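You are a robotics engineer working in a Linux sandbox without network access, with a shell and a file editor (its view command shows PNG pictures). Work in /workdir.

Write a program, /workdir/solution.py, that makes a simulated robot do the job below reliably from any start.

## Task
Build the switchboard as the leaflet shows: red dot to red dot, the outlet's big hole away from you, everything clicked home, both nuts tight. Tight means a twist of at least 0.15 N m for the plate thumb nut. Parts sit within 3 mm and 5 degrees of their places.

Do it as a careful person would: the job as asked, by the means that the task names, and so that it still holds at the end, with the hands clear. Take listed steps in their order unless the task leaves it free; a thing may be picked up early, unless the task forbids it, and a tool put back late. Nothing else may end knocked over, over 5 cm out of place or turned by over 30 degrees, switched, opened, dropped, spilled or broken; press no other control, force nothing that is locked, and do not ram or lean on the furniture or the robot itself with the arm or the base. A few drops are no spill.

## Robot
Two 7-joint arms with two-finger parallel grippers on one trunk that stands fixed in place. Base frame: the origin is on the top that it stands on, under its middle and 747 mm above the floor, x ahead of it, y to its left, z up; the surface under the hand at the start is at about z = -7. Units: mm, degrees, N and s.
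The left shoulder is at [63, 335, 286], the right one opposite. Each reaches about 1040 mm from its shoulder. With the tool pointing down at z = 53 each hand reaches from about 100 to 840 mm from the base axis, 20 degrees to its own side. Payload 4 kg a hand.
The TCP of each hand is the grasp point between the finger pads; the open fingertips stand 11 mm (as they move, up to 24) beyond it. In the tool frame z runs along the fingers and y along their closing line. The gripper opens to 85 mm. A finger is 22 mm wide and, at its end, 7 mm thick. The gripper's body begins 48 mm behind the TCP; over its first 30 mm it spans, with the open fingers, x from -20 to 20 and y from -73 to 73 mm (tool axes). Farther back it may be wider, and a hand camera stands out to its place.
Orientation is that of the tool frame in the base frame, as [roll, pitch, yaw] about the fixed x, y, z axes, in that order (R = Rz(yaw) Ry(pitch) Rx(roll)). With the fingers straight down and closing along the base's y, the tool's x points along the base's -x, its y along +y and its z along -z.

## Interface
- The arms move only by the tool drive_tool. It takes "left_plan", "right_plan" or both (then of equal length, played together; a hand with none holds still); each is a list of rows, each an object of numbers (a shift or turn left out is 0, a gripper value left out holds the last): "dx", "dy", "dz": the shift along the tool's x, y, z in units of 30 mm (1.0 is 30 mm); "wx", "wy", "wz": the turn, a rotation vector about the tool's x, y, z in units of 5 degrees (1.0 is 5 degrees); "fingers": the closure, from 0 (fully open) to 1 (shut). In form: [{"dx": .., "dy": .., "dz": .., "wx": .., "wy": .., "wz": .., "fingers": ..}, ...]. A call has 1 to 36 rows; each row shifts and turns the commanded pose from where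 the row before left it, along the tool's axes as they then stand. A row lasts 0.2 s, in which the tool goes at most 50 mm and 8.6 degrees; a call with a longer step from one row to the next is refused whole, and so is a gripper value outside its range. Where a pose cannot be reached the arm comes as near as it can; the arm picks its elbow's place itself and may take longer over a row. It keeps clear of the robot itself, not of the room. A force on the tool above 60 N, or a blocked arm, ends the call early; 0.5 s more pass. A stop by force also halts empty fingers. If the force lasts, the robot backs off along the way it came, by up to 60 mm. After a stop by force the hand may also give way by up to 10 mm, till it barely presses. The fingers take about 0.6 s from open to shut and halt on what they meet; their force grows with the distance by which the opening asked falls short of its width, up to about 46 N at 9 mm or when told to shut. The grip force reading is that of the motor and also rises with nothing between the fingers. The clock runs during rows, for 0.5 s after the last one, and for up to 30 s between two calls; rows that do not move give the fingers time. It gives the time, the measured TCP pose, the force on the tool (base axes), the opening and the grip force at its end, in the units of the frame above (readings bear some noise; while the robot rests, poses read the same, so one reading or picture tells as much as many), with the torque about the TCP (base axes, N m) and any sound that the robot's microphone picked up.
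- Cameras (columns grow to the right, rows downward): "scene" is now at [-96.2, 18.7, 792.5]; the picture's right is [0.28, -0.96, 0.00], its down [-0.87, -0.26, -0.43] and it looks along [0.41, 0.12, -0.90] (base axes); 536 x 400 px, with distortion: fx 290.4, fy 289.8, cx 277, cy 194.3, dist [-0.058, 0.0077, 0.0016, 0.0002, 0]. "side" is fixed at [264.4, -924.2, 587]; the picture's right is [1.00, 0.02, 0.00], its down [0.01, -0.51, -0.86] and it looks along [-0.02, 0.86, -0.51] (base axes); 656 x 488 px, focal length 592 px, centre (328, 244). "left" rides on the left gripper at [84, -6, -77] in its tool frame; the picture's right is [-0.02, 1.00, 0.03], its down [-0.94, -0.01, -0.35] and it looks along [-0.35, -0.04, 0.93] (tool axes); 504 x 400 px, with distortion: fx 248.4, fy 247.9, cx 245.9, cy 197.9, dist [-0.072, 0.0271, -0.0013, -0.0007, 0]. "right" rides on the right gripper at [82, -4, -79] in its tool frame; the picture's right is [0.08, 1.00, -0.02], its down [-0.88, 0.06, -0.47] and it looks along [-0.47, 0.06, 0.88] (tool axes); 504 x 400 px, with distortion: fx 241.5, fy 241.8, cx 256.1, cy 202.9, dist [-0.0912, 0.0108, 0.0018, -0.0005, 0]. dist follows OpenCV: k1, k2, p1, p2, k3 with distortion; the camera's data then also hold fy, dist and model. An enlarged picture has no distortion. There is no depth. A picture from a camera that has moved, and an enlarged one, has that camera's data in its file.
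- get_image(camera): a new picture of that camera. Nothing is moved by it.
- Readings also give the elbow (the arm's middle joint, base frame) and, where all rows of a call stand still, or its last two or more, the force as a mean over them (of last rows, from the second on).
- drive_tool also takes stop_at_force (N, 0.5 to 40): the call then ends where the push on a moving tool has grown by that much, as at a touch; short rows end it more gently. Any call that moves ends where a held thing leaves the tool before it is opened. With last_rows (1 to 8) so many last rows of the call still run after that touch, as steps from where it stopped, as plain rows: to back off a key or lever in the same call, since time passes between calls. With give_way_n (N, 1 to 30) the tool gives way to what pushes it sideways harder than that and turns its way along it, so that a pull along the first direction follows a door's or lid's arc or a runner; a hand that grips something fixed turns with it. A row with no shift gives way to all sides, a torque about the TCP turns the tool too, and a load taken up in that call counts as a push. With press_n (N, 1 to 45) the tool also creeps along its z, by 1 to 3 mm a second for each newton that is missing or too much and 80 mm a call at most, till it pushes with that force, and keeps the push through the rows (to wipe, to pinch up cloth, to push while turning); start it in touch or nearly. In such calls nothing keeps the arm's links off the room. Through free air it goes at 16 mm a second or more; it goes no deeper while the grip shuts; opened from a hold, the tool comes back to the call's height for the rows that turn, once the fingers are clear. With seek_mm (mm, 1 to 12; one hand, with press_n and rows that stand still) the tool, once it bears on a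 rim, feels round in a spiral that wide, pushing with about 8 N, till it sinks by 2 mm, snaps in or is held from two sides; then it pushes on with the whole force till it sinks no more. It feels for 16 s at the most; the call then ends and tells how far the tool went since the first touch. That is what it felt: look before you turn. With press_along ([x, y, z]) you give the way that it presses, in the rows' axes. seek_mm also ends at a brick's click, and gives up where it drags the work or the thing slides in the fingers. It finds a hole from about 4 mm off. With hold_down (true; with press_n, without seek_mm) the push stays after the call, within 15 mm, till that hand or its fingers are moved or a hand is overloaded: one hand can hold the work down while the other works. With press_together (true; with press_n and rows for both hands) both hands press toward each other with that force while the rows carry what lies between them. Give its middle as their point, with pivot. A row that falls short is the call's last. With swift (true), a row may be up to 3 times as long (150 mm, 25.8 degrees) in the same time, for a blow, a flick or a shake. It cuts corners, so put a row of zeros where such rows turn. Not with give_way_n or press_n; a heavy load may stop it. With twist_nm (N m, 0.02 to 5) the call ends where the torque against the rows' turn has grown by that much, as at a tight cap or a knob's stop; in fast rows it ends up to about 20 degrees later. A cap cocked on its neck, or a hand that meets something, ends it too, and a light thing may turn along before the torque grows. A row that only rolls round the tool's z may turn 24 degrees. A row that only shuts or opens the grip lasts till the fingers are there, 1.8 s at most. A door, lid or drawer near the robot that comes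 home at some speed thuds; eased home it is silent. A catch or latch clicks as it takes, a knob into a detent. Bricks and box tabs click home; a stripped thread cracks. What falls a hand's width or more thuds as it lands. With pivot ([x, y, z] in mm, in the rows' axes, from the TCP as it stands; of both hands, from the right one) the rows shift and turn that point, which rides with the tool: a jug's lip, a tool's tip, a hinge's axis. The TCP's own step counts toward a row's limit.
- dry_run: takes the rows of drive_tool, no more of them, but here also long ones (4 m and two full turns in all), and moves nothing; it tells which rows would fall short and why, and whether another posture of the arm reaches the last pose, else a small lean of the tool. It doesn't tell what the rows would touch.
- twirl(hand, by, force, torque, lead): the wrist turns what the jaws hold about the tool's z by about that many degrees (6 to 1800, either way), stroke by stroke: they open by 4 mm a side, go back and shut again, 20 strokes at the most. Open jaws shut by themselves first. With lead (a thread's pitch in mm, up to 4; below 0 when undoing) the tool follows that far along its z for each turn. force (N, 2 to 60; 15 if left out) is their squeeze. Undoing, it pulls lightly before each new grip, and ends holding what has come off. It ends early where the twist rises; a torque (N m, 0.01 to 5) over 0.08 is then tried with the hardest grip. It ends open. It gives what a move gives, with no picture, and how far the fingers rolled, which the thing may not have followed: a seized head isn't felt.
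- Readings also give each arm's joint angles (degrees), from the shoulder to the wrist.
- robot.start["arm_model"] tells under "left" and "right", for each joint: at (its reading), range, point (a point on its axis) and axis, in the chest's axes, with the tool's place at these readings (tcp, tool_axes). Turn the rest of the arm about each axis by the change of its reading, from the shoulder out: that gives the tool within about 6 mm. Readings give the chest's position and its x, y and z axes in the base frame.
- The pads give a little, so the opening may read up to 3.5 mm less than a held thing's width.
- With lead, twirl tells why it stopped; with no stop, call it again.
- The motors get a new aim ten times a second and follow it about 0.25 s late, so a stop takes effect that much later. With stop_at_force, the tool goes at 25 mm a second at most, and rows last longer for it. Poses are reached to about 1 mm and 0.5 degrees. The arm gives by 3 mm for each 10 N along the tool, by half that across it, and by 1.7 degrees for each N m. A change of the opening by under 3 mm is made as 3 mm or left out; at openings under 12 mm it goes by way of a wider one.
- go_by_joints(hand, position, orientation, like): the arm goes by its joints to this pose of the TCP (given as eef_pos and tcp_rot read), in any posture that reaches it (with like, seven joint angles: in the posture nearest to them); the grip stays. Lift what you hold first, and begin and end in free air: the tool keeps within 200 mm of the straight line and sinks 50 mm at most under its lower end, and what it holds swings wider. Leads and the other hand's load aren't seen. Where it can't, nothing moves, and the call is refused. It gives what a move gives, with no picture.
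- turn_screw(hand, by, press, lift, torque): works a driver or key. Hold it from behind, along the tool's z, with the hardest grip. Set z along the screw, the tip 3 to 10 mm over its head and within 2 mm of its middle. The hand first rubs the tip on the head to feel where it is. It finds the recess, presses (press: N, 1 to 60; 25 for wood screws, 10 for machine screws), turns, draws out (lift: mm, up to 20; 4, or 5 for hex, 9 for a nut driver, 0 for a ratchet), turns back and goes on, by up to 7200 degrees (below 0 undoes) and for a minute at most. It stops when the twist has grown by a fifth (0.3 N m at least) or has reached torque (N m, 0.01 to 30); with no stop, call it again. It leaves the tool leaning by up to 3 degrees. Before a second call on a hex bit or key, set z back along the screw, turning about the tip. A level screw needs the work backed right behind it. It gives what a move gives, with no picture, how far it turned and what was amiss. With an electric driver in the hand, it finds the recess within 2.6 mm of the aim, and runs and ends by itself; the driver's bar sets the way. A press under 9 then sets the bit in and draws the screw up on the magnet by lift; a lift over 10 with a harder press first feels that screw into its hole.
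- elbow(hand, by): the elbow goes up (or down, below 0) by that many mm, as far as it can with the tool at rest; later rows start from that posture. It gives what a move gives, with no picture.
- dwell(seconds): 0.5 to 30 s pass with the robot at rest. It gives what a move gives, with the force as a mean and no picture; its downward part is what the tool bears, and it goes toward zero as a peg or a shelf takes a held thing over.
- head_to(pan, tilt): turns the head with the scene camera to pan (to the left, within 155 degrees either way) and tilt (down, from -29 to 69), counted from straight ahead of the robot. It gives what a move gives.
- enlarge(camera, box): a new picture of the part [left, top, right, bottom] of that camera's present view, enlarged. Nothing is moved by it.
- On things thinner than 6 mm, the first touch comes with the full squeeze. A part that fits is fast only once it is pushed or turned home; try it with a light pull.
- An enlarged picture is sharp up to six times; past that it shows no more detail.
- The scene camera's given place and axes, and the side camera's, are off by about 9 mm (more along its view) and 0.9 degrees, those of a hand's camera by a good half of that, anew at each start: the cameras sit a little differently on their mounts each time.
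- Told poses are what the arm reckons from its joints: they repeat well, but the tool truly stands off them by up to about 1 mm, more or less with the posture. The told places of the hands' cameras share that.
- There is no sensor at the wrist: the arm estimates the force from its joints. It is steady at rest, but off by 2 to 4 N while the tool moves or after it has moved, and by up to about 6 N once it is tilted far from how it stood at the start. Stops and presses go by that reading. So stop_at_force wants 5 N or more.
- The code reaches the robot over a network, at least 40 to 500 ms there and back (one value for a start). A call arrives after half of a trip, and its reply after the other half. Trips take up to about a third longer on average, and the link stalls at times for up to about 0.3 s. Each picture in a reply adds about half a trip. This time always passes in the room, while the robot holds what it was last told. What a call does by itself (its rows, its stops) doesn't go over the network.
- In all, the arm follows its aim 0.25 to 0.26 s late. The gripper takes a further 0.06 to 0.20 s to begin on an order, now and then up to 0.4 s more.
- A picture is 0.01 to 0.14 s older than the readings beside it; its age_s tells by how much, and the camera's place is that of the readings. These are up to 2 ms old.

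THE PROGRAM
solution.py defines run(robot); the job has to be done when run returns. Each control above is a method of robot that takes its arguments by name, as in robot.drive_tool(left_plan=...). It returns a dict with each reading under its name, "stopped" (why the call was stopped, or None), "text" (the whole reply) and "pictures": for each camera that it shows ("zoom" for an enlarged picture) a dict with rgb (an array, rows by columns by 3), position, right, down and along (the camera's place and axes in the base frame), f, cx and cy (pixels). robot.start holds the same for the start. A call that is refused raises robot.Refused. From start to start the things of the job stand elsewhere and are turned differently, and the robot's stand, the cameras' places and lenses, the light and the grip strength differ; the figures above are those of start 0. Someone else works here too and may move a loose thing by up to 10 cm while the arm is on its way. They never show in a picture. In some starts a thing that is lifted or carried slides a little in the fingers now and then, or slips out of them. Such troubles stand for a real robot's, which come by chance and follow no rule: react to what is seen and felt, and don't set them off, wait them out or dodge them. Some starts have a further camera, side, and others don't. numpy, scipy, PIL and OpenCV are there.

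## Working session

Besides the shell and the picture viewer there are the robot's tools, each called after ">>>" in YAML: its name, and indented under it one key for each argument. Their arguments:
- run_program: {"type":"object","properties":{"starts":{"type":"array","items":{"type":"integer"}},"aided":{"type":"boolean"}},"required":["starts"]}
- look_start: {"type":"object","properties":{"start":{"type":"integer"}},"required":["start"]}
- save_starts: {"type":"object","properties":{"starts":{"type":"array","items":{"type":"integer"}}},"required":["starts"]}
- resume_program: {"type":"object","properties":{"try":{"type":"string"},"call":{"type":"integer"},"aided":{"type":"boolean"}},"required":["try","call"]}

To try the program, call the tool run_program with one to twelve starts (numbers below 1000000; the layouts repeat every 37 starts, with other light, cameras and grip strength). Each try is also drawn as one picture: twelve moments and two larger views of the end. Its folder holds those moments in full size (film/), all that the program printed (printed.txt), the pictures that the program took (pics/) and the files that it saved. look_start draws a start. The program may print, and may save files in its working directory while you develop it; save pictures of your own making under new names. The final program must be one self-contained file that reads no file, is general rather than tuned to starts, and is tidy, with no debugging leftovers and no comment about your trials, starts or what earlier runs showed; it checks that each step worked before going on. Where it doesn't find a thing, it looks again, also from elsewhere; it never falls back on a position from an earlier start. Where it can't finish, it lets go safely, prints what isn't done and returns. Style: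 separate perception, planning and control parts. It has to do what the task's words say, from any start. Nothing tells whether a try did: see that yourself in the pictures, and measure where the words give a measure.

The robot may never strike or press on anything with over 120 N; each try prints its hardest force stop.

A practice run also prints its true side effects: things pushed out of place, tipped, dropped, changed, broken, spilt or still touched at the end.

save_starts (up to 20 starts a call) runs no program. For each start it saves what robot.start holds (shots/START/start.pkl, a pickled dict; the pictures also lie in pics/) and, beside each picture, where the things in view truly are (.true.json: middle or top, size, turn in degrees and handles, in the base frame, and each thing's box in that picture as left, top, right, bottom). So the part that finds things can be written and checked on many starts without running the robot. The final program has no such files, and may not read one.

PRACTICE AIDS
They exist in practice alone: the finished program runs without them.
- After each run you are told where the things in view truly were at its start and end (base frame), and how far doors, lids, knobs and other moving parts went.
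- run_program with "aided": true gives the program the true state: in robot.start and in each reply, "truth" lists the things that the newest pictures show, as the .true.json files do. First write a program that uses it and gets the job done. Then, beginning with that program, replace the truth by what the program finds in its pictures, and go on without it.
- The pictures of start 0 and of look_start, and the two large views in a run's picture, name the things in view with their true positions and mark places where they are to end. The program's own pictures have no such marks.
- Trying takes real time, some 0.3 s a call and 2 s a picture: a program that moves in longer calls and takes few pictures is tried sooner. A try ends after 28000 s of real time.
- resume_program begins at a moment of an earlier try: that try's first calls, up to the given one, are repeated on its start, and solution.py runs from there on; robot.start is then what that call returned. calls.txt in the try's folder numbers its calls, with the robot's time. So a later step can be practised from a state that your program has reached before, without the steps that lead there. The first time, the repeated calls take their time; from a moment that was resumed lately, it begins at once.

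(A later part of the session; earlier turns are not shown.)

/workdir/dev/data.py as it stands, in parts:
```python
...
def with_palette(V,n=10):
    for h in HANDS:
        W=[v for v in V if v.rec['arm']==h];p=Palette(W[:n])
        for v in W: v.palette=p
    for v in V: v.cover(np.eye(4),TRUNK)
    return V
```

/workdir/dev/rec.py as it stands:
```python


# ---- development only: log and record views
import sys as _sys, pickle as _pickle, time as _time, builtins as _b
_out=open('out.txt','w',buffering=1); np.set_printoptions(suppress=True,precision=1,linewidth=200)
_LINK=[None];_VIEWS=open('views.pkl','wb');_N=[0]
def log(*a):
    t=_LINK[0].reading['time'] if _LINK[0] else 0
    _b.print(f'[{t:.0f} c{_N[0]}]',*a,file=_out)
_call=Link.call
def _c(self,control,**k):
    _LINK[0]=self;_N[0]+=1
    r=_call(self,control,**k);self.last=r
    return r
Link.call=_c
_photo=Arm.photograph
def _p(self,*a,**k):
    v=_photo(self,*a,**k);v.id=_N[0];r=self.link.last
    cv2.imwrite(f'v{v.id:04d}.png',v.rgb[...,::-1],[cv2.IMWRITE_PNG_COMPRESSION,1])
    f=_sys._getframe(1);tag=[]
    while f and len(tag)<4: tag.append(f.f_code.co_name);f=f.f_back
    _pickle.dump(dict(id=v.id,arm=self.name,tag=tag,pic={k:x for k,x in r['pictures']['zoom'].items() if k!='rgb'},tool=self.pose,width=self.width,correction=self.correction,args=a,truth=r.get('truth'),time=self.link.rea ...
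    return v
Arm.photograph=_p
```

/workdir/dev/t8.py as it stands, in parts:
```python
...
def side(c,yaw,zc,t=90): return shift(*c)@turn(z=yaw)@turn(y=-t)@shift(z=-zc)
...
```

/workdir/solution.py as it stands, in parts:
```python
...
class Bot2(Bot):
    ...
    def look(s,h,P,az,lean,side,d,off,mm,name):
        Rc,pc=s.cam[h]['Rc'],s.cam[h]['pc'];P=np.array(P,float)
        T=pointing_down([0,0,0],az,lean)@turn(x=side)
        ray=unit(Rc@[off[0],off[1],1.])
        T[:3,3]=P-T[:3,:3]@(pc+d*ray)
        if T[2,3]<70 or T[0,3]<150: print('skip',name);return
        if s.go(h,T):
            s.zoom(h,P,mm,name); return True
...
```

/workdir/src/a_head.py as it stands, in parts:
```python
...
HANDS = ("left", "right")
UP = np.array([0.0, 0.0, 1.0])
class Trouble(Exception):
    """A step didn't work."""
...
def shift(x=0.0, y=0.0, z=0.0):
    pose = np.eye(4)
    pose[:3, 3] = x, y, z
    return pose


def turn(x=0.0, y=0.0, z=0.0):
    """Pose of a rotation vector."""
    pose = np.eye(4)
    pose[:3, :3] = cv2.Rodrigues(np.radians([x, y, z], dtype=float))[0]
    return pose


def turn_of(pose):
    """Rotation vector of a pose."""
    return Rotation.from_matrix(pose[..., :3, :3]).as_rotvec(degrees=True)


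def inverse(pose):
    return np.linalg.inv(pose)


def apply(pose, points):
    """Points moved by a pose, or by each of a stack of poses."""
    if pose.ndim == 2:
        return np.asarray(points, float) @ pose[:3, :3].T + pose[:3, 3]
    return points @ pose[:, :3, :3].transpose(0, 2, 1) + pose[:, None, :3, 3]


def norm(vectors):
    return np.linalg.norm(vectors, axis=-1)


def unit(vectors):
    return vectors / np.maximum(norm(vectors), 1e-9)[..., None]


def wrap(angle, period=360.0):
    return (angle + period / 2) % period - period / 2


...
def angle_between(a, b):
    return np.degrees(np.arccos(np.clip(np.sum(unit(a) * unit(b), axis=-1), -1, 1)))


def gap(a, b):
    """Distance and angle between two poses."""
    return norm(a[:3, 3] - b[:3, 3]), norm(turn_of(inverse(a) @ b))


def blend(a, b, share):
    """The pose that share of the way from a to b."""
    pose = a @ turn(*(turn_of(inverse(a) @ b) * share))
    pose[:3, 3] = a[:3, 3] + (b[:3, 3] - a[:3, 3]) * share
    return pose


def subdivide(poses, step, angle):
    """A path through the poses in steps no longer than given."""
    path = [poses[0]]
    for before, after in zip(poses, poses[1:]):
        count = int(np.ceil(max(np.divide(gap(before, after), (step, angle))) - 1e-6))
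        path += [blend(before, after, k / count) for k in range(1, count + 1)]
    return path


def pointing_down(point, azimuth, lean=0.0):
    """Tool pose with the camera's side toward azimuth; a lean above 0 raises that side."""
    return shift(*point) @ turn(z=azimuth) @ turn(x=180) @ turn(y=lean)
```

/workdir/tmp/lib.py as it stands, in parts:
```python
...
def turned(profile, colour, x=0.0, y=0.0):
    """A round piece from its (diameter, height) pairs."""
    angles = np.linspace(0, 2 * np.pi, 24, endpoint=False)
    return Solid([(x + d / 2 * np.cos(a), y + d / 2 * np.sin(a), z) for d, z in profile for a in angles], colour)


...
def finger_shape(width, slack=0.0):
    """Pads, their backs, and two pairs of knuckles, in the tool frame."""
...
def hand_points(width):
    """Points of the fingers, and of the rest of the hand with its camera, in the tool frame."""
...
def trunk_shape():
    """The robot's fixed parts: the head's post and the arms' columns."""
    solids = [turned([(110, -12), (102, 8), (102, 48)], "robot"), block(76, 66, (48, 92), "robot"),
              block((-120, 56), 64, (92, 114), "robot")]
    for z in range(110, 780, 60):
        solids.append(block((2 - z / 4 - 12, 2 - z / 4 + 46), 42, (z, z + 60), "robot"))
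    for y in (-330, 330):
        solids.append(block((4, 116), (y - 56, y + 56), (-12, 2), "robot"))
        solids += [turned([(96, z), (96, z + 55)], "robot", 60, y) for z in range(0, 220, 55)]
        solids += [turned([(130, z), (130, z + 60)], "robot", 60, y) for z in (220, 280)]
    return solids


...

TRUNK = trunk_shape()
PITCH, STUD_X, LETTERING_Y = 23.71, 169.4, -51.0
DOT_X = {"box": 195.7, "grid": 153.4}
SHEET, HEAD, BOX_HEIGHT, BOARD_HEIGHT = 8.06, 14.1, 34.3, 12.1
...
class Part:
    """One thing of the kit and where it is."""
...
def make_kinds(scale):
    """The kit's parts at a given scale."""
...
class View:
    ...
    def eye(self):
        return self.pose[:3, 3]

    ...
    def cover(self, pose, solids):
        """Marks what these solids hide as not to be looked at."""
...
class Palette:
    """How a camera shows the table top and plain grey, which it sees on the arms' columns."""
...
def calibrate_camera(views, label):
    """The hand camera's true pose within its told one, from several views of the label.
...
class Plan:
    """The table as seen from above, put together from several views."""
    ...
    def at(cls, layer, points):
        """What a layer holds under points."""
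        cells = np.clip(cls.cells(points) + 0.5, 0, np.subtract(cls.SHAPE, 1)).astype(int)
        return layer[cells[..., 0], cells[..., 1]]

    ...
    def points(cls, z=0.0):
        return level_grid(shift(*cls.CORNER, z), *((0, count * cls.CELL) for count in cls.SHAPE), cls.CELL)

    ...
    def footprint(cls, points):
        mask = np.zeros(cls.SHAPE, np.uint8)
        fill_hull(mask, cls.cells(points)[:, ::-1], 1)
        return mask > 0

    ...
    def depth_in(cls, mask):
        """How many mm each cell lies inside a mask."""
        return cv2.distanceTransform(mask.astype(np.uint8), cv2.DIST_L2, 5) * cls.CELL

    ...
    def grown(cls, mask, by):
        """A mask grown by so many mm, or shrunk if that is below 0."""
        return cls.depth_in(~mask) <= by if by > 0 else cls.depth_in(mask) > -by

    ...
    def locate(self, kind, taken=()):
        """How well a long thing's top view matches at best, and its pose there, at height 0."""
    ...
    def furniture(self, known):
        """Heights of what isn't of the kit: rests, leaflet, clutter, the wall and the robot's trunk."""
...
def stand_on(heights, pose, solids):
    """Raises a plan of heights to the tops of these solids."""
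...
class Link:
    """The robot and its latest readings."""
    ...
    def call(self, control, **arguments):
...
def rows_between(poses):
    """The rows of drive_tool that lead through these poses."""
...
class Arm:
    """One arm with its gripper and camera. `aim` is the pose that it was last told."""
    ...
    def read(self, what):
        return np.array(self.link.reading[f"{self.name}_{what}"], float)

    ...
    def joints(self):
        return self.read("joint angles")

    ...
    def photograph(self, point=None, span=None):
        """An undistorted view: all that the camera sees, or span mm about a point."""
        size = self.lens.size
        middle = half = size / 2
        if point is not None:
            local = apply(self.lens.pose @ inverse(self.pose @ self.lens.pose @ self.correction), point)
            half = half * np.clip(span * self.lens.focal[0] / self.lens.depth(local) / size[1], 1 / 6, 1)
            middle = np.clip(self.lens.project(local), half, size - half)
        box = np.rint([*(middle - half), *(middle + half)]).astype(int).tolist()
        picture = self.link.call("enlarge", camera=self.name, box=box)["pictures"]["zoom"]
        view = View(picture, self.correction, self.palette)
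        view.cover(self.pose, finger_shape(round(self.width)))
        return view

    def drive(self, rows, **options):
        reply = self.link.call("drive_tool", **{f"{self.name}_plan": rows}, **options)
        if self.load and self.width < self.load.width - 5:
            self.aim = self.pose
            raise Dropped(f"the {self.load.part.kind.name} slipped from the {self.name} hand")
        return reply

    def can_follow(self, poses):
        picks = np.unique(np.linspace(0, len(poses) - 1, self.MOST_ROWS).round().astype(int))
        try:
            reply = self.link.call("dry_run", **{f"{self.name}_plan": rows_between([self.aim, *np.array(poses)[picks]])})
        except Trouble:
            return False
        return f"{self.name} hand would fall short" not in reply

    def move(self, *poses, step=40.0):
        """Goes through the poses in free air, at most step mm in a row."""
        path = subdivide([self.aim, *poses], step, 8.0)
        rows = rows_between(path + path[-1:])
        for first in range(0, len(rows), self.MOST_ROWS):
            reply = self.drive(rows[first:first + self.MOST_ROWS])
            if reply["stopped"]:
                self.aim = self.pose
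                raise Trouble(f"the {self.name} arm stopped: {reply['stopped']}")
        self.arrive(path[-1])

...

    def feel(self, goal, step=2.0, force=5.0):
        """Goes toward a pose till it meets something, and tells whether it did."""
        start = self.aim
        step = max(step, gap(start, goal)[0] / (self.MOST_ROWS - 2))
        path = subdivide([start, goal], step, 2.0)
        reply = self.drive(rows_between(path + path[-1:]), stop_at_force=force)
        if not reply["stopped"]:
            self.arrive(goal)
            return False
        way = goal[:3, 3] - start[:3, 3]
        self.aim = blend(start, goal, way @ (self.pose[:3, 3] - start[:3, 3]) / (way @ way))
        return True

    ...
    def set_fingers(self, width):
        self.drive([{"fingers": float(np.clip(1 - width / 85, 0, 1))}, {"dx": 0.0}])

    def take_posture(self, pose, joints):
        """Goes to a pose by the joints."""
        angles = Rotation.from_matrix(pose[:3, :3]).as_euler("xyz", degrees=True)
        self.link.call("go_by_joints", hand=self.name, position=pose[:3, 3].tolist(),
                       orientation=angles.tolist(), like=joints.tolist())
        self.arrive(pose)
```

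View /workdir/tmp/m.png

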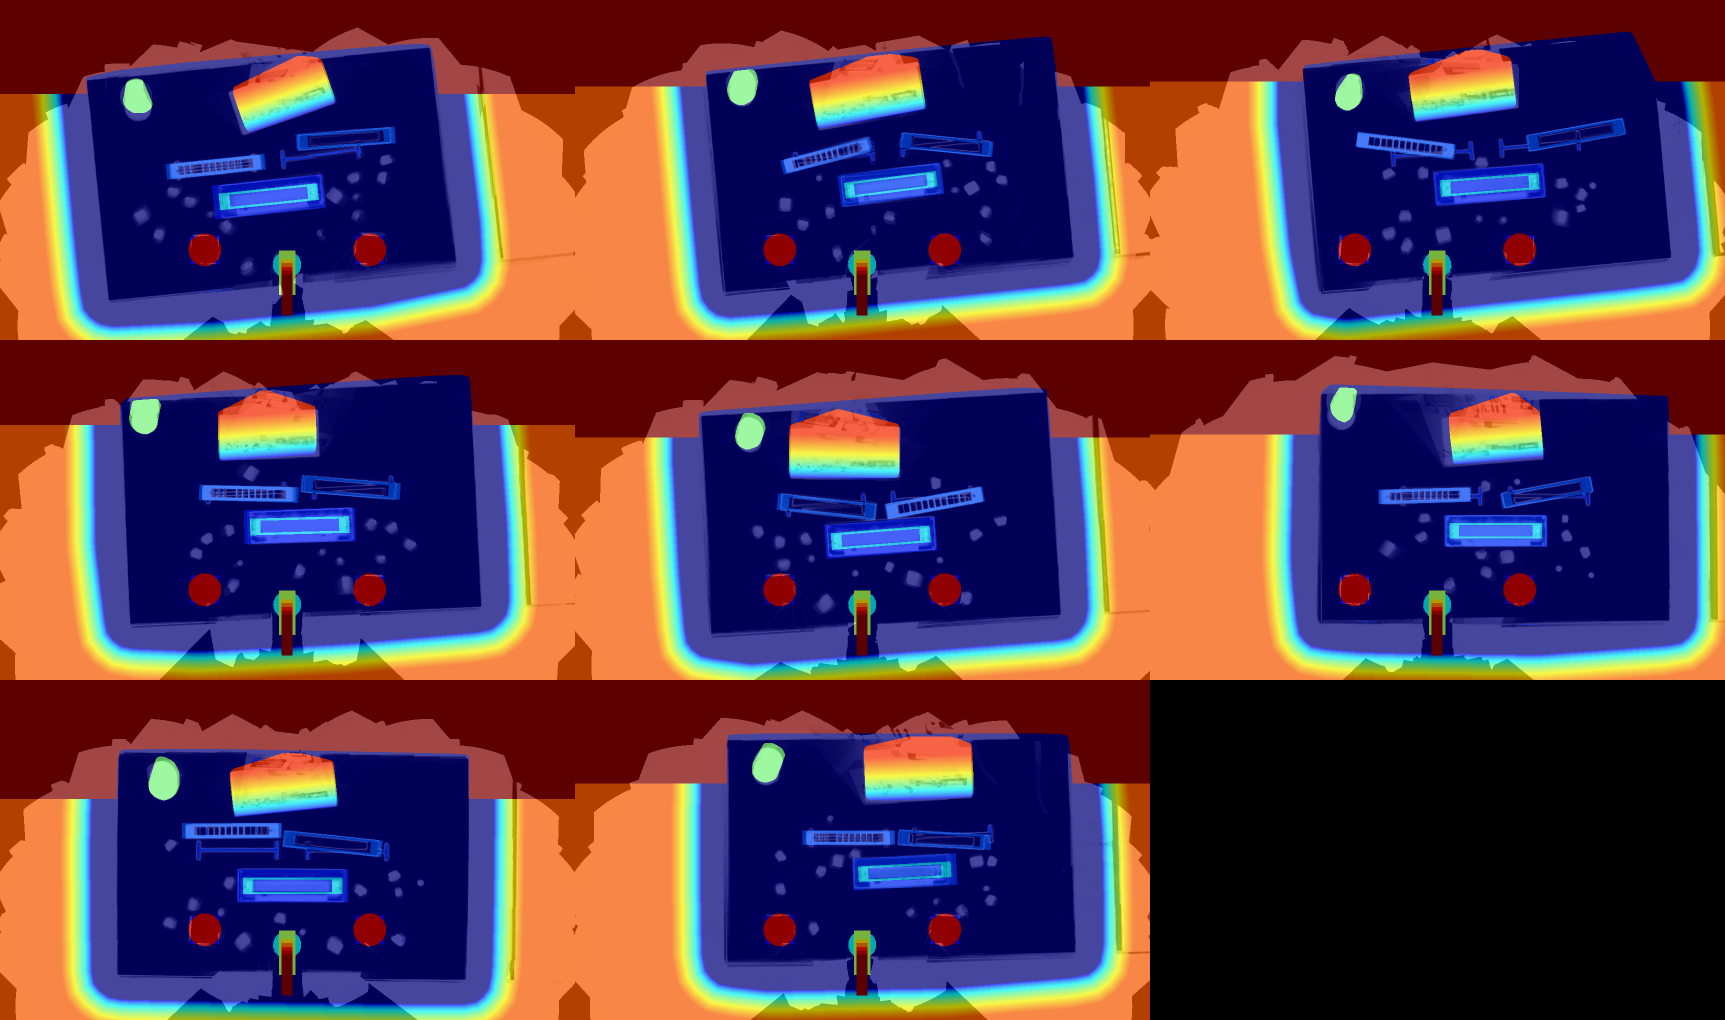

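```bash
cd /workdir && python3 - <<'E'
p='src/b_solid.py';s=open(p).read()
s=s.replace('''        solids += [turned([(96, z), (96, z + 55)], "robot", 60, y) for z in range(0, 220, 55)]
        solids += [turned([(130, z), (130, z + 60)], "robot", 60, y) for z in (220, 280)]
''','''        solids += [turned([(96, z), (96, z + 55)], "robot", 60, y) for z in range(0, 330, 55)]
''')
s=s.replace('TRUNK = trunk_shape()\n','''TRUNK = trunk_shape()
SHOULDERS = [turned([(130, z), (130, z + 60)], "robot", 60, y) for y in (-330, 330) for z in (220, 280)]
''')
open(p,'w').write(s)
p='src/a_head.py';s=open(p).read()
s=s.replace("count = int(np.ceil(max(np.divide(gap(before, after), (step, angle))) - 1e-6))","count = int(max(np.divide(gap(before, after), (step, angle)))) + 1")
s=s.replace('''def turn_of(pose):''','''def poses_of(rotations, points=0.0):
    """A stack of poses."""
    poses = np.tile(np.eye(4), (len(rotations), 1, 1))
    poses[:, :3, :3], poses[:, :3, 3] = rotations.as_matrix(), points
    return poses


def turns(vectors, points=0.0):
    return poses_of(Rotation.from_rotvec(vectors, degrees=True), points)


def turn_of(pose):''')
open(p,'w').write(s)
p='dev/data.py';s=open(p).read()
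s=s.replace('TRUNK)','TRUNK+SHOULDERS)');open(p,'w').write(s)
E
cat > src/k_kin.py <<'E'


# =============================================================================
# Planning
# =============================================================================

class ArmModel:
    """Kinematics of one arm, from the model that the robot tells."""

    SWIVELS = np.radians([0.0, 15, -15, 30, -30])[:, None]

    def __init__(self, model, chest):
        self.low, self.high = np.array(model["range"], float).T
        self.points, self.axes = np.zeros((7, 3)), np.zeros((7, 3))
        frame = chest.copy()
        for i, (point, axis) in enumerate(zip(np.array(model["point"]), np.array(model["axis"]))):
            self.points[i], self.axes[i] = apply(frame, point), unit(frame[:3, :3] @ axis)
            frame = frame @ shift(*point) @ turn(*(-axis * model["at"][i])) @ shift(*-point)
        tool = shift(*model["tcp"])
        tool[:3, :3] = Rotation.from_matrix(np.array(model["tool_axes"]).T).as_matrix()
        self.tool = frame @ tool
        self.shoulder = np.array([*self.points[0, :2], self.points[1, 2]])
        self.upper, self.fore = np.diff(self.points[[1, 3, 5], 2])
        self.hand = self.tool[2, 3] - self.points[5, 2]
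        self.signs = np.sign(self.axes.sum(axis=1))

    def forward(self, postures):
        """Tool poses for rows of joint angles."""
        frames = np.eye(4)
        for point, axis, angles in zip(self.points, self.axes, postures.T):
            frames = frames @ turns(np.outer(angles, axis), point) @ shift(*-point)
        return frames @ self.tool

    def postures(self, poses):
        """For each tool pose the easiest elbow-up posture and its strain, which is inf out of reach."""
        reach = (poses[:, :3, 3] - self.hand * poses[:, :3, 2] - self.shoulder)[:, None]
        span, along = norm(reach)[..., None], unit(reach)
        foot = (self.upper ** 2 - self.fore ** 2 + span ** 2) / (2 * span)
        above = unit(UP - along * along[..., 2:])
        out = above * np.cos(self.SWIVELS) + np.cross(along, above) * np.sin(self.SWIVELS)
        elbow = foot * along + np.sqrt(np.maximum(self.upper ** 2 - foot ** 2, 1.0)) * out
        upper, fore = unit(elbow), unit(reach - elbow)
        hinge = unit(np.cross(upper, fore))
        shoulder = self._zyz(np.stack([np.cross(hinge, upper), hinge, upper], -1))
        shoulder = np.where(np.abs(shoulder[..., 2:]) > 90, shoulder * [1, -1, 1] + [180, 0, 180], shoulder)
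        wrist = np.stack([np.cross(hinge, fore), hinge, fore], -2) @ poses[:, None, :3, :3] @ self.tool[:3, :3].T
        bend = angle_between(upper, fore)[..., None]
        postures = wrap(np.concatenate([shoulder, bend, self._zyz(wrist)], -1) * self.signs)
        strain = self.strain(postures)
        return postures[np.arange(len(poses)), strain.argmin(axis=1)], strain.min(axis=1)

    def strain(self, postures):
        """How awkward postures are: near a stop, nearly stretched, or with twisted links."""
        room = np.minimum(postures - self.low, self.high - postures)
        room[..., 3] = np.minimum(room[..., 3] * 3, (postures[..., 3] - 14) / 1.5)
        room[..., 5] = np.minimum(room[..., 5], postures[..., 5] - 10)
        margin = room.min(axis=-1)
        twist = 0.3 * np.abs(postures[..., 2]) + 0.1 * np.abs(postures[..., 4])
        return np.where(margin < 1.5, np.inf, 3 * np.maximum(0, 20 - margin) + twist)

    def stretched(self, posture):
        """A like posture with the hand pointing down, well away from the column."""
        return np.array([posture[0] - posture[2] / 2, 22, 0, 108, 0, 50, posture[6]])

    @staticmethod
    def effort(before, after):
        """About how many seconds it takes from one posture to another."""
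        return np.max(np.abs(after - before) / [25, 25, 80, 25, 40, 40, 40], axis=-1)

    @staticmethod
    def _zyz(frames):
        return np.degrees(np.stack([np.arctan2(frames[..., 1, 2], frames[..., 0, 2]),
                                    np.arccos(np.clip(frames[..., 2, 2], -1, 1)),
                                    np.arctan2(frames[..., 2, 1], -frames[..., 2, 0])], -1))
E
cat > src/l_room.py <<'E'


class Room:
    """How high things stand at each place of the table."""

    WRIST = np.outer(np.linspace(-175, -340, 8), UP)

    def __init__(self, scene, without=None):
        self.heights = scene.heights(without)
        self._grown = {}

    def headroom(self, points, radius):
        """How far points are above all that stands within radius of them."""
        if radius not in self._grown:
            steps = round(radius / Plan.CELL)
            square = round(0.41 * steps)
            cross = cv2.getStructuringElement(cv2.MORPH_CROSS, (3, 3))
            self._grown[radius] = cv2.dilate(cv2.dilate(self.heights, cross, iterations=steps - square),
                                             np.ones((2 * square + 1,) * 2))
        return points[..., 2] - Plan.at(self._grown[radius], points)

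    def finger_room(self, poses, width, radius=2):
        return self.headroom(apply(poses, hand_points(round(width))[0]), radius).min(axis=-1)

    def hand_room(self, poses, width):
        """Room to spare under the hand's body and the wrist."""
        return np.minimum(self.headroom(apply(poses, hand_points(round(width))[1]), 6).min(axis=-1) - 5,
                          self.headroom(apply(poses, self.WRIST), 58).min(axis=-1) - 55)

    def in_sight(self, eyes, target):
        """Whether nothing stands between eyes and a target."""
        line = target + (eyes - target)[:, None] * np.linspace(0.05, 1, 60)[:, None]
        return self.headroom(line, 2).min(axis=-1) > 0


def routes(arm, room, goal):
    """Ways for an arm's tool to a goal that clear the room, the lowest first.

    Each follows the joints from one posture to the other, so that none runs into a stop,
    and begins and ends straight up or down.
    """
    model, start = arm.model, arm.aim
    (posture,), (strain,) = model.postures(goal[None])
    if strain == np.inf:
        return
    first, last = model.stretched(arm.joints), model.stretched(posture)
    high_ways = []
    for vias in ([], [first], [last], [first, last]):
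        poses = joint_path(model, [arm.joints, *vias, posture], start, goal)
        spare = np.minimum(room.finger_room(poses, arm.width, 6), room.hand_room(poses, arm.width) + 5)
        if arm.load:
            load = apply(poses @ arm.load.within, arm.load.part.kind.skin)
            spare = np.minimum(spare, room.headroom(load, 6).min(axis=-1))
        natural = poses[:, 2, 3]
        least = natural - spare + 12
        least[[0, -1]] = np.maximum(least, natural)[[0, -1]]
        for floor in [least] * bool(arm.load) + [np.maximum(least, natural)]:
            way = [*lifted(poses, floor, 25.0 if arm.load else 40.0), goal]
            if least.max() < max(start[2, 3], goal[2, 3]) + 70:
                yield way
            else:
                high_ways.append((floor.max(), way))
    yield from (way for _, way in sorted(high_ways, key=lambda entry: entry[0]))


def joint_path(model, postures, start, goal):
    """Closely spaced tool poses through some postures, made to begin at start and end at goal."""
    poses = model.forward(np.vstack([np.linspace(before, after, int(40 * model.effort(before, after)) + 2)
                                     for before, after in zip(postures, postures[1:])]))
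    share = np.linspace(0, 1, len(poses))[:, None]
    off = inverse(poses[[0, -1]]) @ np.array([start, goal])
    weights = np.hstack([1 - share, share])
    return poses @ turns(weights @ turn_of(off), weights @ off[:, :3, 3])


def lifted(poses, floor, step):
    """The poses in steps of about one row, at heights that rise once over a floor and sink again."""
    def steps():
        between = inverse(poses[:-1]) @ poses[1:]
        return norm(between[:, :3, 3]), norm(turn_of(between))

    lengths, angles = steps()
    way = np.append(0, np.cumsum(lengths + 2 * angles))
    heights = np.max(floor - 0.6 * np.maximum(np.abs(way[:, None] - way) - 25, 0), axis=1)
    poses = poses.copy()
    poses[:, 2, 3] = np.minimum(np.maximum.accumulate(heights), np.maximum.accumulate(heights[::-1])[::-1])
    lengths, angles = steps()
    rows = np.append(0, np.cumsum(np.maximum(lengths / step, angles / 7.5) + 1e-6))
    marks = np.interp(np.linspace(0, rows[-1], int(rows[-1]) + 2), rows, np.arange(len(rows)))[1:-1]
    between = [blend(poses[int(mark)], poses[int(mark) + 1], mark % 1) for mark in marks]
    return [poses[0], poses[0], *between, poses[-1], poses[-1]]


class Viewpoints:
    """A spread of tool poses from which an arm's camera has a free view of a target."""

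    def __init__(self, arm, room, target, distances, lowest_angle=24.0):
        draw = functools.partial(np.random.default_rng(0).uniform, size=1200)
        angles = np.column_stack([draw(0, 360), draw(155, 205), draw(-28, 32)])
        poses = poses_of(Rotation.from_euler("ZXY", angles, degrees=True))
        slopes = np.tan(np.radians([draw(-lowest_angle, -2), draw(-26, 26), draw(45, 45)])).T
        outward = -np.einsum("nij,nj->ni", poses[:, :3, :3], unit(slopes))
        eyes = target + outward * draw(*distances)[:, None]
        poses[:, :3, 3] = eyes - poses[:, :3, :3] @ arm.lens.eye
        postures, strain = arm.model.postures(poses)
        good = np.flatnonzero((strain < 45) & (outward[:, 2] > 0.55) & room.in_sight(eyes, target))
        body = apply(poses[good], hand_points(85)[1][::4])
        good = good[(room.finger_room(poses[good], 85, 6) > 25) & (room.hand_room(poses[good], 85) > 20)
                    & (room.headroom(body, 24).min(axis=-1, initial=99) > 10)]
        self.arm, self.poses, self.postures, self.strain = arm, poses[good], postures[good], strain[good]
        self.outward, self.eyes = outward[good], eyes[good]

    def ranked(self, penalty):
        """The poses, those first that are soon reached and have a low penalty."""
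        cost = self.arm.model.effort(self.arm.joints, self.postures) + 0.06 * self.strain + penalty
        return self.poses[np.argsort(cost)]

    def unlike(self, views, target):
        """Steep poses first if there are no views yet, else those from a new direction."""
        if not views:
            return self.ranked(0.3 * np.maximum(angle_between(self.outward, UP) - 12, 0))
        novelty = np.min([angle_between(self.outward, view.eye - target) for view in views], axis=0)
        return self.ranked(0.4 * np.maximum(42 - novelty, 0))

    def most_varied(self, views):
        """Poses that differ most from these views in place and in turn."""
        axes = (self.poses @ self.arm.lens.pose)[:, :3, :3]
        novelty = np.min([norm(self.eyes - view.eye) / 3 + angle_between(axes[..., 2], view.pose[:3, 2])
                          + angle_between(axes[..., 0], view.pose[:3, 0]) / 2 for view in views], axis=0)
        return self.ranked(-0.15 * novelty)


def sweep_pose(arm, bearing, height=330.0):
    """A pose high over the table, so many degrees round to the arm's own side."""
    place = arm.model.shoulder + 380 * turn(z=arm.side * bearing)[:3, 0]
    return pointing_down([*place[:2], height], arm.side * (bearing + 90))
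E
cat > src/h_scene.py <<'E'


class Scene:
    """What is known of the table and of the things on it."""

    def __init__(self, plan, kinds, box):
        self.plan, self.kinds, self.box = plan, kinds, box
        self.parts = [box]
        self.furniture = plan.furniture(self.parts)

    @property
    def level(self):
        return self.plan.level

    def standing(self, without=None):
        return [part for part in self.parts if part is not without]

    def heights(self, without=None):
        heights = self.furniture.copy()
        for part in self.standing(without):
            stand_on(heights, part.pose, part.kind.solids)
        return heights
E
python3 - <<'E'
p='/workdir/src/p_arm.py';s=open(p).read()
s=s.replace('''        view.cover(self.pose, finger_shape(round(self.width)))
''','''        view.cover(self.pose, finger_shape(round(self.width), 1.0 if self.load else 3.0))
        if self.palette:
            view.cover(np.eye(4), TRUNK + SHOULDERS)
''')
a=s.index('    def move(self');b=s.index('    def feel(self')
s=s[:a]+'''    def move(self, *poses, step=45.0):
        """Goes through the poses in free air, at most step mm in a row."""
        path = subdivide([self.aim, *poses], step, 8.3)
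        rows = rows_between(path + path[-1:])
        for first in range(0, len(rows), self.MOST_ROWS):
            reply = self.drive(rows[first:first + self.MOST_ROWS])
            if reply["stopped"]:
                self.aim = self.pose
                raise Trouble(f"the {self.name} arm stopped: {reply['stopped']}")
        self.arrive(path[-1])

    def arrive(self, goal):
        distance, angle = gap(self.pose, goal)
        self.aim = goal if distance < 1.5 and angle < 0.8 else self.pose
        if distance > 12 or angle > 4:
            raise Trouble(f"the {self.name} hand ended {distance:.0f} mm and {angle:.0f} degrees short")

    def travel(self, goal, room, then=()):
        """Goes to a pose, clear of the room, if it can go on from there through the poses `then`."""
        for way in routes(self, room, goal):
            if self.can_follow([*way, *then]):
                self.move(*way)
                return True
        return False

'''+s[b:]
s=s.replace('''        picks = np.unique(np.linspace(0, len(poses) - 1, self.MOST_ROWS).round().astype(int))
        try:
            reply = self.link.call("dry_run", **{f"{self.name}_plan": rows_between([self.aim, *np.array(poses)[picks]])})
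''','''        stride = len(poses) // (self.MOST_ROWS - 8) + 1
        rows = rows_between([self.aim, *poses[:-7:stride], *poses[-7:]])
        try:
            reply = self.link.call("dry_run", **{f"{self.name}_plan": rows})
''')
open(p,'w').write(s)
E
cat > src/q_look.py <<'E'


class Crew:
    """Both arms. One works at a time, while the other waits out at its own side."""

    PARKING = 90

    def __init__(self, robot):
        link = Link(robot)
        self.arms = [Arm(link, name) for name in HANDS]
        self.scene = None
        self.working = None

    def unfold(self):
        """Brings the arms from any posture to where they wait."""
        for arm in self.arms:
            arm.move(shift(z=max(400 - arm.aim[2, 3], 0)) @ arm.aim)
            arm.set_fingers(85)
        for arm in sorted(self.arms, key=lambda arm: arm.side * arm.aim[1, 3]):
            arm.take_posture(sweep_pose(arm, 20, 400))
            arm.swing(20, self.PARKING)

    def engage(self, arm):
        """Makes room for an arm, or for none."""
        if self.working not in (arm, None):
            self.park(self.working)
        self.working = arm
        return arm

    def park(self, arm):
        goal = sweep_pose(arm, self.PARKING)
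        if not arm.travel(goal, Room(self.scene)):
            arm.take_posture(shift(z=max(330 - arm.aim[2, 3], 0)) @ arm.aim)
            arm.take_posture(goal)

    def by_ease(self, point):
        """The arms, first the one that gets to a point more easily."""
        def cost(arm):
            distance = norm((point - arm.model.shoulder)[:2])
            return max(distance - 480, 0) + 0.5 * max(250 - distance, 0) + 70 * (arm is not self.working)

        return sorted(self.arms, key=cost)


class Lookout:
    """Moves the hands' cameras about to find and measure things."""

    def __init__(self, crew):
        self.crew = crew

    @property
    def scene(self):
        return self.crew.scene

    def sweep(self, arm, offset=0):
        """Wide views from an arc about the arm's column."""
        self.crew.engage(None)
        views, bearing = [], Crew.PARKING
        for stop in np.linspace(115, -60, 9) + offset:
            arm.swing(bearing, stop)
            views.append(arm.photograph())
            bearing = stop
        self.crew.working = arm
        if not arm.palette:
            arm.swing(bearing, Crew.PARKING)
            self.crew.working, arm.palette = None, Palette(views)
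            for view in views:
                view.palette = arm.palette
                view.cover(np.eye(4), TRUNK + SHOULDERS)
        return views

    def visit(self, arm, room, poses, target, span):
        """A view of the target from the first of these poses that the arm gets to, or None."""
        if len(poses):
            self.crew.engage(arm)
        for pose in poses[:40:4]:
            if arm.travel(pose, room):
                return arm.photograph(target, span)
        return None

    def look_at(self, target, span, earlier=(), without=None, arms=None):
        """A view of span mm about a target, from another direction than the earlier ones."""
        room = Room(self.scene, without)
        for arm in arms or self.crew.by_ease(target):
            poses = Viewpoints(arm, room, target, (max(200, 0.7 * span), 340)).unlike(earlier, target)
            view = self.visit(arm, room, poses, target, span)
            if view:
                return view
        raise Trouble("no hand finds a view of the place")

    def calibrate(self, arm, room):
        """Finds how the arm's camera truly sits, from the lettering on the board."""
        box = self.scene.box
        label = box.pose @ shift(-3 * PITCH, LETTERING_Y, -BOX_HEIGHT)
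        if norm(label[:3, 3] - arm.model.shoulder) > 680:
            label = max(label, box.pose @ shift(3.8 * PITCH, LETTERING_Y, -BOX_HEIGHT),
                        key=lambda pose: arm.side * pose[1, 3])
        target = label[:3, 3]
        choice = Viewpoints(arm, room, target + 8 * UP, (150, 350), 32)
        views = [self.visit(arm, room, choice.unlike([], target), target, 150)]
        for count in (11, 16, 22):
            while len(views) < count and views[-1]:
                views.append(self.visit(arm, room, choice.most_varied(views), target, 150))
            if not views[-1]:
                break
            correction, height, error = calibrate_camera(views, label)
            log('calib', arm.name, len(choice.poses), correction[:3, 3], turn_of(correction), height, error)
            if error < 0.9:
                arm.correction = correction
                return height
        raise Trouble(f"the {arm.name} camera couldn't be calibrated")
E
python3 - <<'E'
p='/workdir/src/p_arm.py';s=open(p).read()
a=s.index('    def take_posture')
s=s[:a]+'''    def swing(self, start, end):
        """Goes round the column from one bearing to another, high over the table."""
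        bearings = np.linspace(start, end, int(abs(end - start) / 6.5) + 2)
        self.move(*(sweep_pose(self, bearing) for bearing in bearings[1:]))

    def take_posture(self, pose):
        """Goes by the joints to the easiest posture at a pose."""
        angles = Rotation.from_matrix(pose[:3, :3]).as_euler("xyz", degrees=True)
        self.link.call("go_by_joints", hand=self.name, position=pose[:3, 3].tolist(),
                       orientation=angles.tolist(), like=self.model.postures(pose[None])[0][0].tolist())
        self.arrive(pose)
'''
open(p,'w').write(s)
E
cat >> dev/rec.py <<'E'
_move=Arm.move
def _m(self,*a,**k):
    try: _move(self,*a,**k)
    finally: log(' mv',self.name,len(a),self.pose[:3,3],'err',self.pose[:3,3]-a[-1][:3,3],'%.1f'%gap(self.pose,a[-1])[1],self.joints.astype(int),self.model.postures(a[-1][None])[0][0].astype(int))
Arm.move=_m
_cf=Arm.can_follow
def _f(self,poses):
    r=_cf(self,poses)
    if not r: log(' NOFOLLOW',self.name,len(poses),poses[-1][:3,3],str(self.link.last.get(f'{self.name} hand would fall short'))[:200])
    return r
Arm.can_follow=_f
E
cat src/[a-z]_*.py dev/rec.py - > solution.py <<'E'
def run(robot):
    crew=Crew(robot);look=Lookout(crew);crew.unfold()
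    _pickle.dump({k:v for k,v in robot.start.items() if k!='pictures'},open('start.pkl','wb'))
    V={a:look.sweep(a) for a in crew.arms};views=sum(V.values(),[])
    plan=Plan(views,-5.0);K=make_kinds(1.04);sc,B=plan.locate(K['box']);log('box',sc,B[:3,3])
    crew.scene=Scene(plan,K,Part(make_kinds(1.0)['box'],shift(z=41)@B));room=Room(crew.scene)
    zs=[]
    for a in crew.arms:
        try: zs.append(look.calibrate(a,room))
        except Trouble as e: print(e)
        for v in V[a]: v.pose=v.told@a.correction
    plan=Plan(views,np.mean(zs)-12);sc,B=plan.locate(K['box']);B=shift(z=np.mean(zs)+34)@B
    crew.scene=sce=Scene(plan,K,Part(K['box'],B))
    def inspect(P,span,n=2,**k):
        W=[]
        try:
            for i in range(n): W.append(look.look_at(P,span,W,**k))
        except Trouble as e: print(e,P)
    def ends_box():
        for e in (1,-1): inspect(apply(B,[e*165,0,26]),170)
    ends_box()
    def ends_long(p):
        for e in (1,-1): inspect(apply(p.pose,[e*140,0,12]),130)
    for n in ('grid','plate'):
        sc,G=plan.locate(K[n],sce.parts);sce.parts.append(Part(K[n],shift(z=plan.level+6)@G))
    sce.furniture=plan.furniture(sce.parts)
    for p in sce.parts[1:]: ends_long(p)
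    m=(plan.other>0.35)&Plan.grown(plan.top,-20)&(sce.furniture<plan.level+12)
    for p in sce.parts: m&=~Plan.footprint(p.corners)
    d=Plan.depth_in(m);pts=[]
    while d.max()>=6 and len(pts)<18:
        P=Plan.points(plan.level+12)[np.unravel_index(d.argmax(),d.shape)];log('blob',P,d.max());pts.append(P)
        d[norm(Plan.points(P[2])-P)<d.max()+18]=0
    for P in sorted(pts,key=lambda p:p[1]): inspect(P,85,3)
    print(len(pts),'blobs',_time.process_time())
E
python3 -c "
import ast;ast.parse(open('solution.py').read())"; cat src/[a-z]_*.py > tmp/lib.py; cat > dev/t13.py <<'E'
from data import *
s=pickle.load(open('runs/015_start0/start.pkl','rb'))
m=ArmModel(s['arm_model']['left'],shift(*s['chest position']))
V=with_palette(views('015_start0'));P=Plan(V,-5);K=make_kinds(1);sc,B=P.locate(K['box'])
S=Scene(P,K,Part(K['box'],shift(z=41)@B));t=time.time();R=Room(S)
class A: model=m;side=1;width=85;load=None;lens=V[0]
A.lens.pose=inverse(V[0].rec['tool'])@V[0].told
A.aim=sweep_pose(A,90);A.joints=m.postures(A.aim[None])[0][0];print(A.joints,[len(x) for x in hand_points(85)],time.time()-t)
for tg in ([240,130,13],[8,158,5],[100,420,5],[500,-230,10]):
    t=time.time();W=Viewpoints(A,R,np.array(tg,float),(200,340));print(len(W.poses),time.time()-t)
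    e=inverse(m.forward(W.postures))@W.poses;print(norm(e[:,:3,3]).max(),norm(turn_of(e)).max())
    g=W.unlike([],tg)[0];t=time.time();w=next(routes(A,R,g));print(time.time()-t,len(w),np.array(w)[:,2,3].astype(int))
E
python3 dev/t13.py
```

```text
[-90.     9.8    0.    91.41   0.    78.79 -90.01] [294, 620] 0.017552614212036133
129 0.023791790008544922
13.174528877859778 0.0230067067623261
0.011094808578491211 44 [330 330 329 327 326 324 323 321 320 318 316 315 313 311 309 308 306 304 302 300 298 296 293 291 289 287 284 282 280 277 275 273 270 267 265 262 260 257 254 251 249 246 246 244]
421 0.030512094497680664
17.472919208931685 0.022454960977114583
0.004848480224609375 23 [330 330 323 312 301 291 281 271 262 253 245 237 230 224 219 214 211 207 205 203 202 202 201]
547 0.02802729606628418
16.787798161352857 0.021903913364055328
0.0032072067260742188 13 [330 330 322 308 295 283 271 260 250 240 232 232 228]
476 0.019731760025024414
11.06866913336938 0.02742888799110633
0.008552789688110352 41 [330 330 329 327 325 323 321 319 317 315 313 311 309 306 304 301 299 296 294 291 288 285 283 280 277 274 271 268 265 261 258 255 252 248 245 241 238 234 231 231 229]
```

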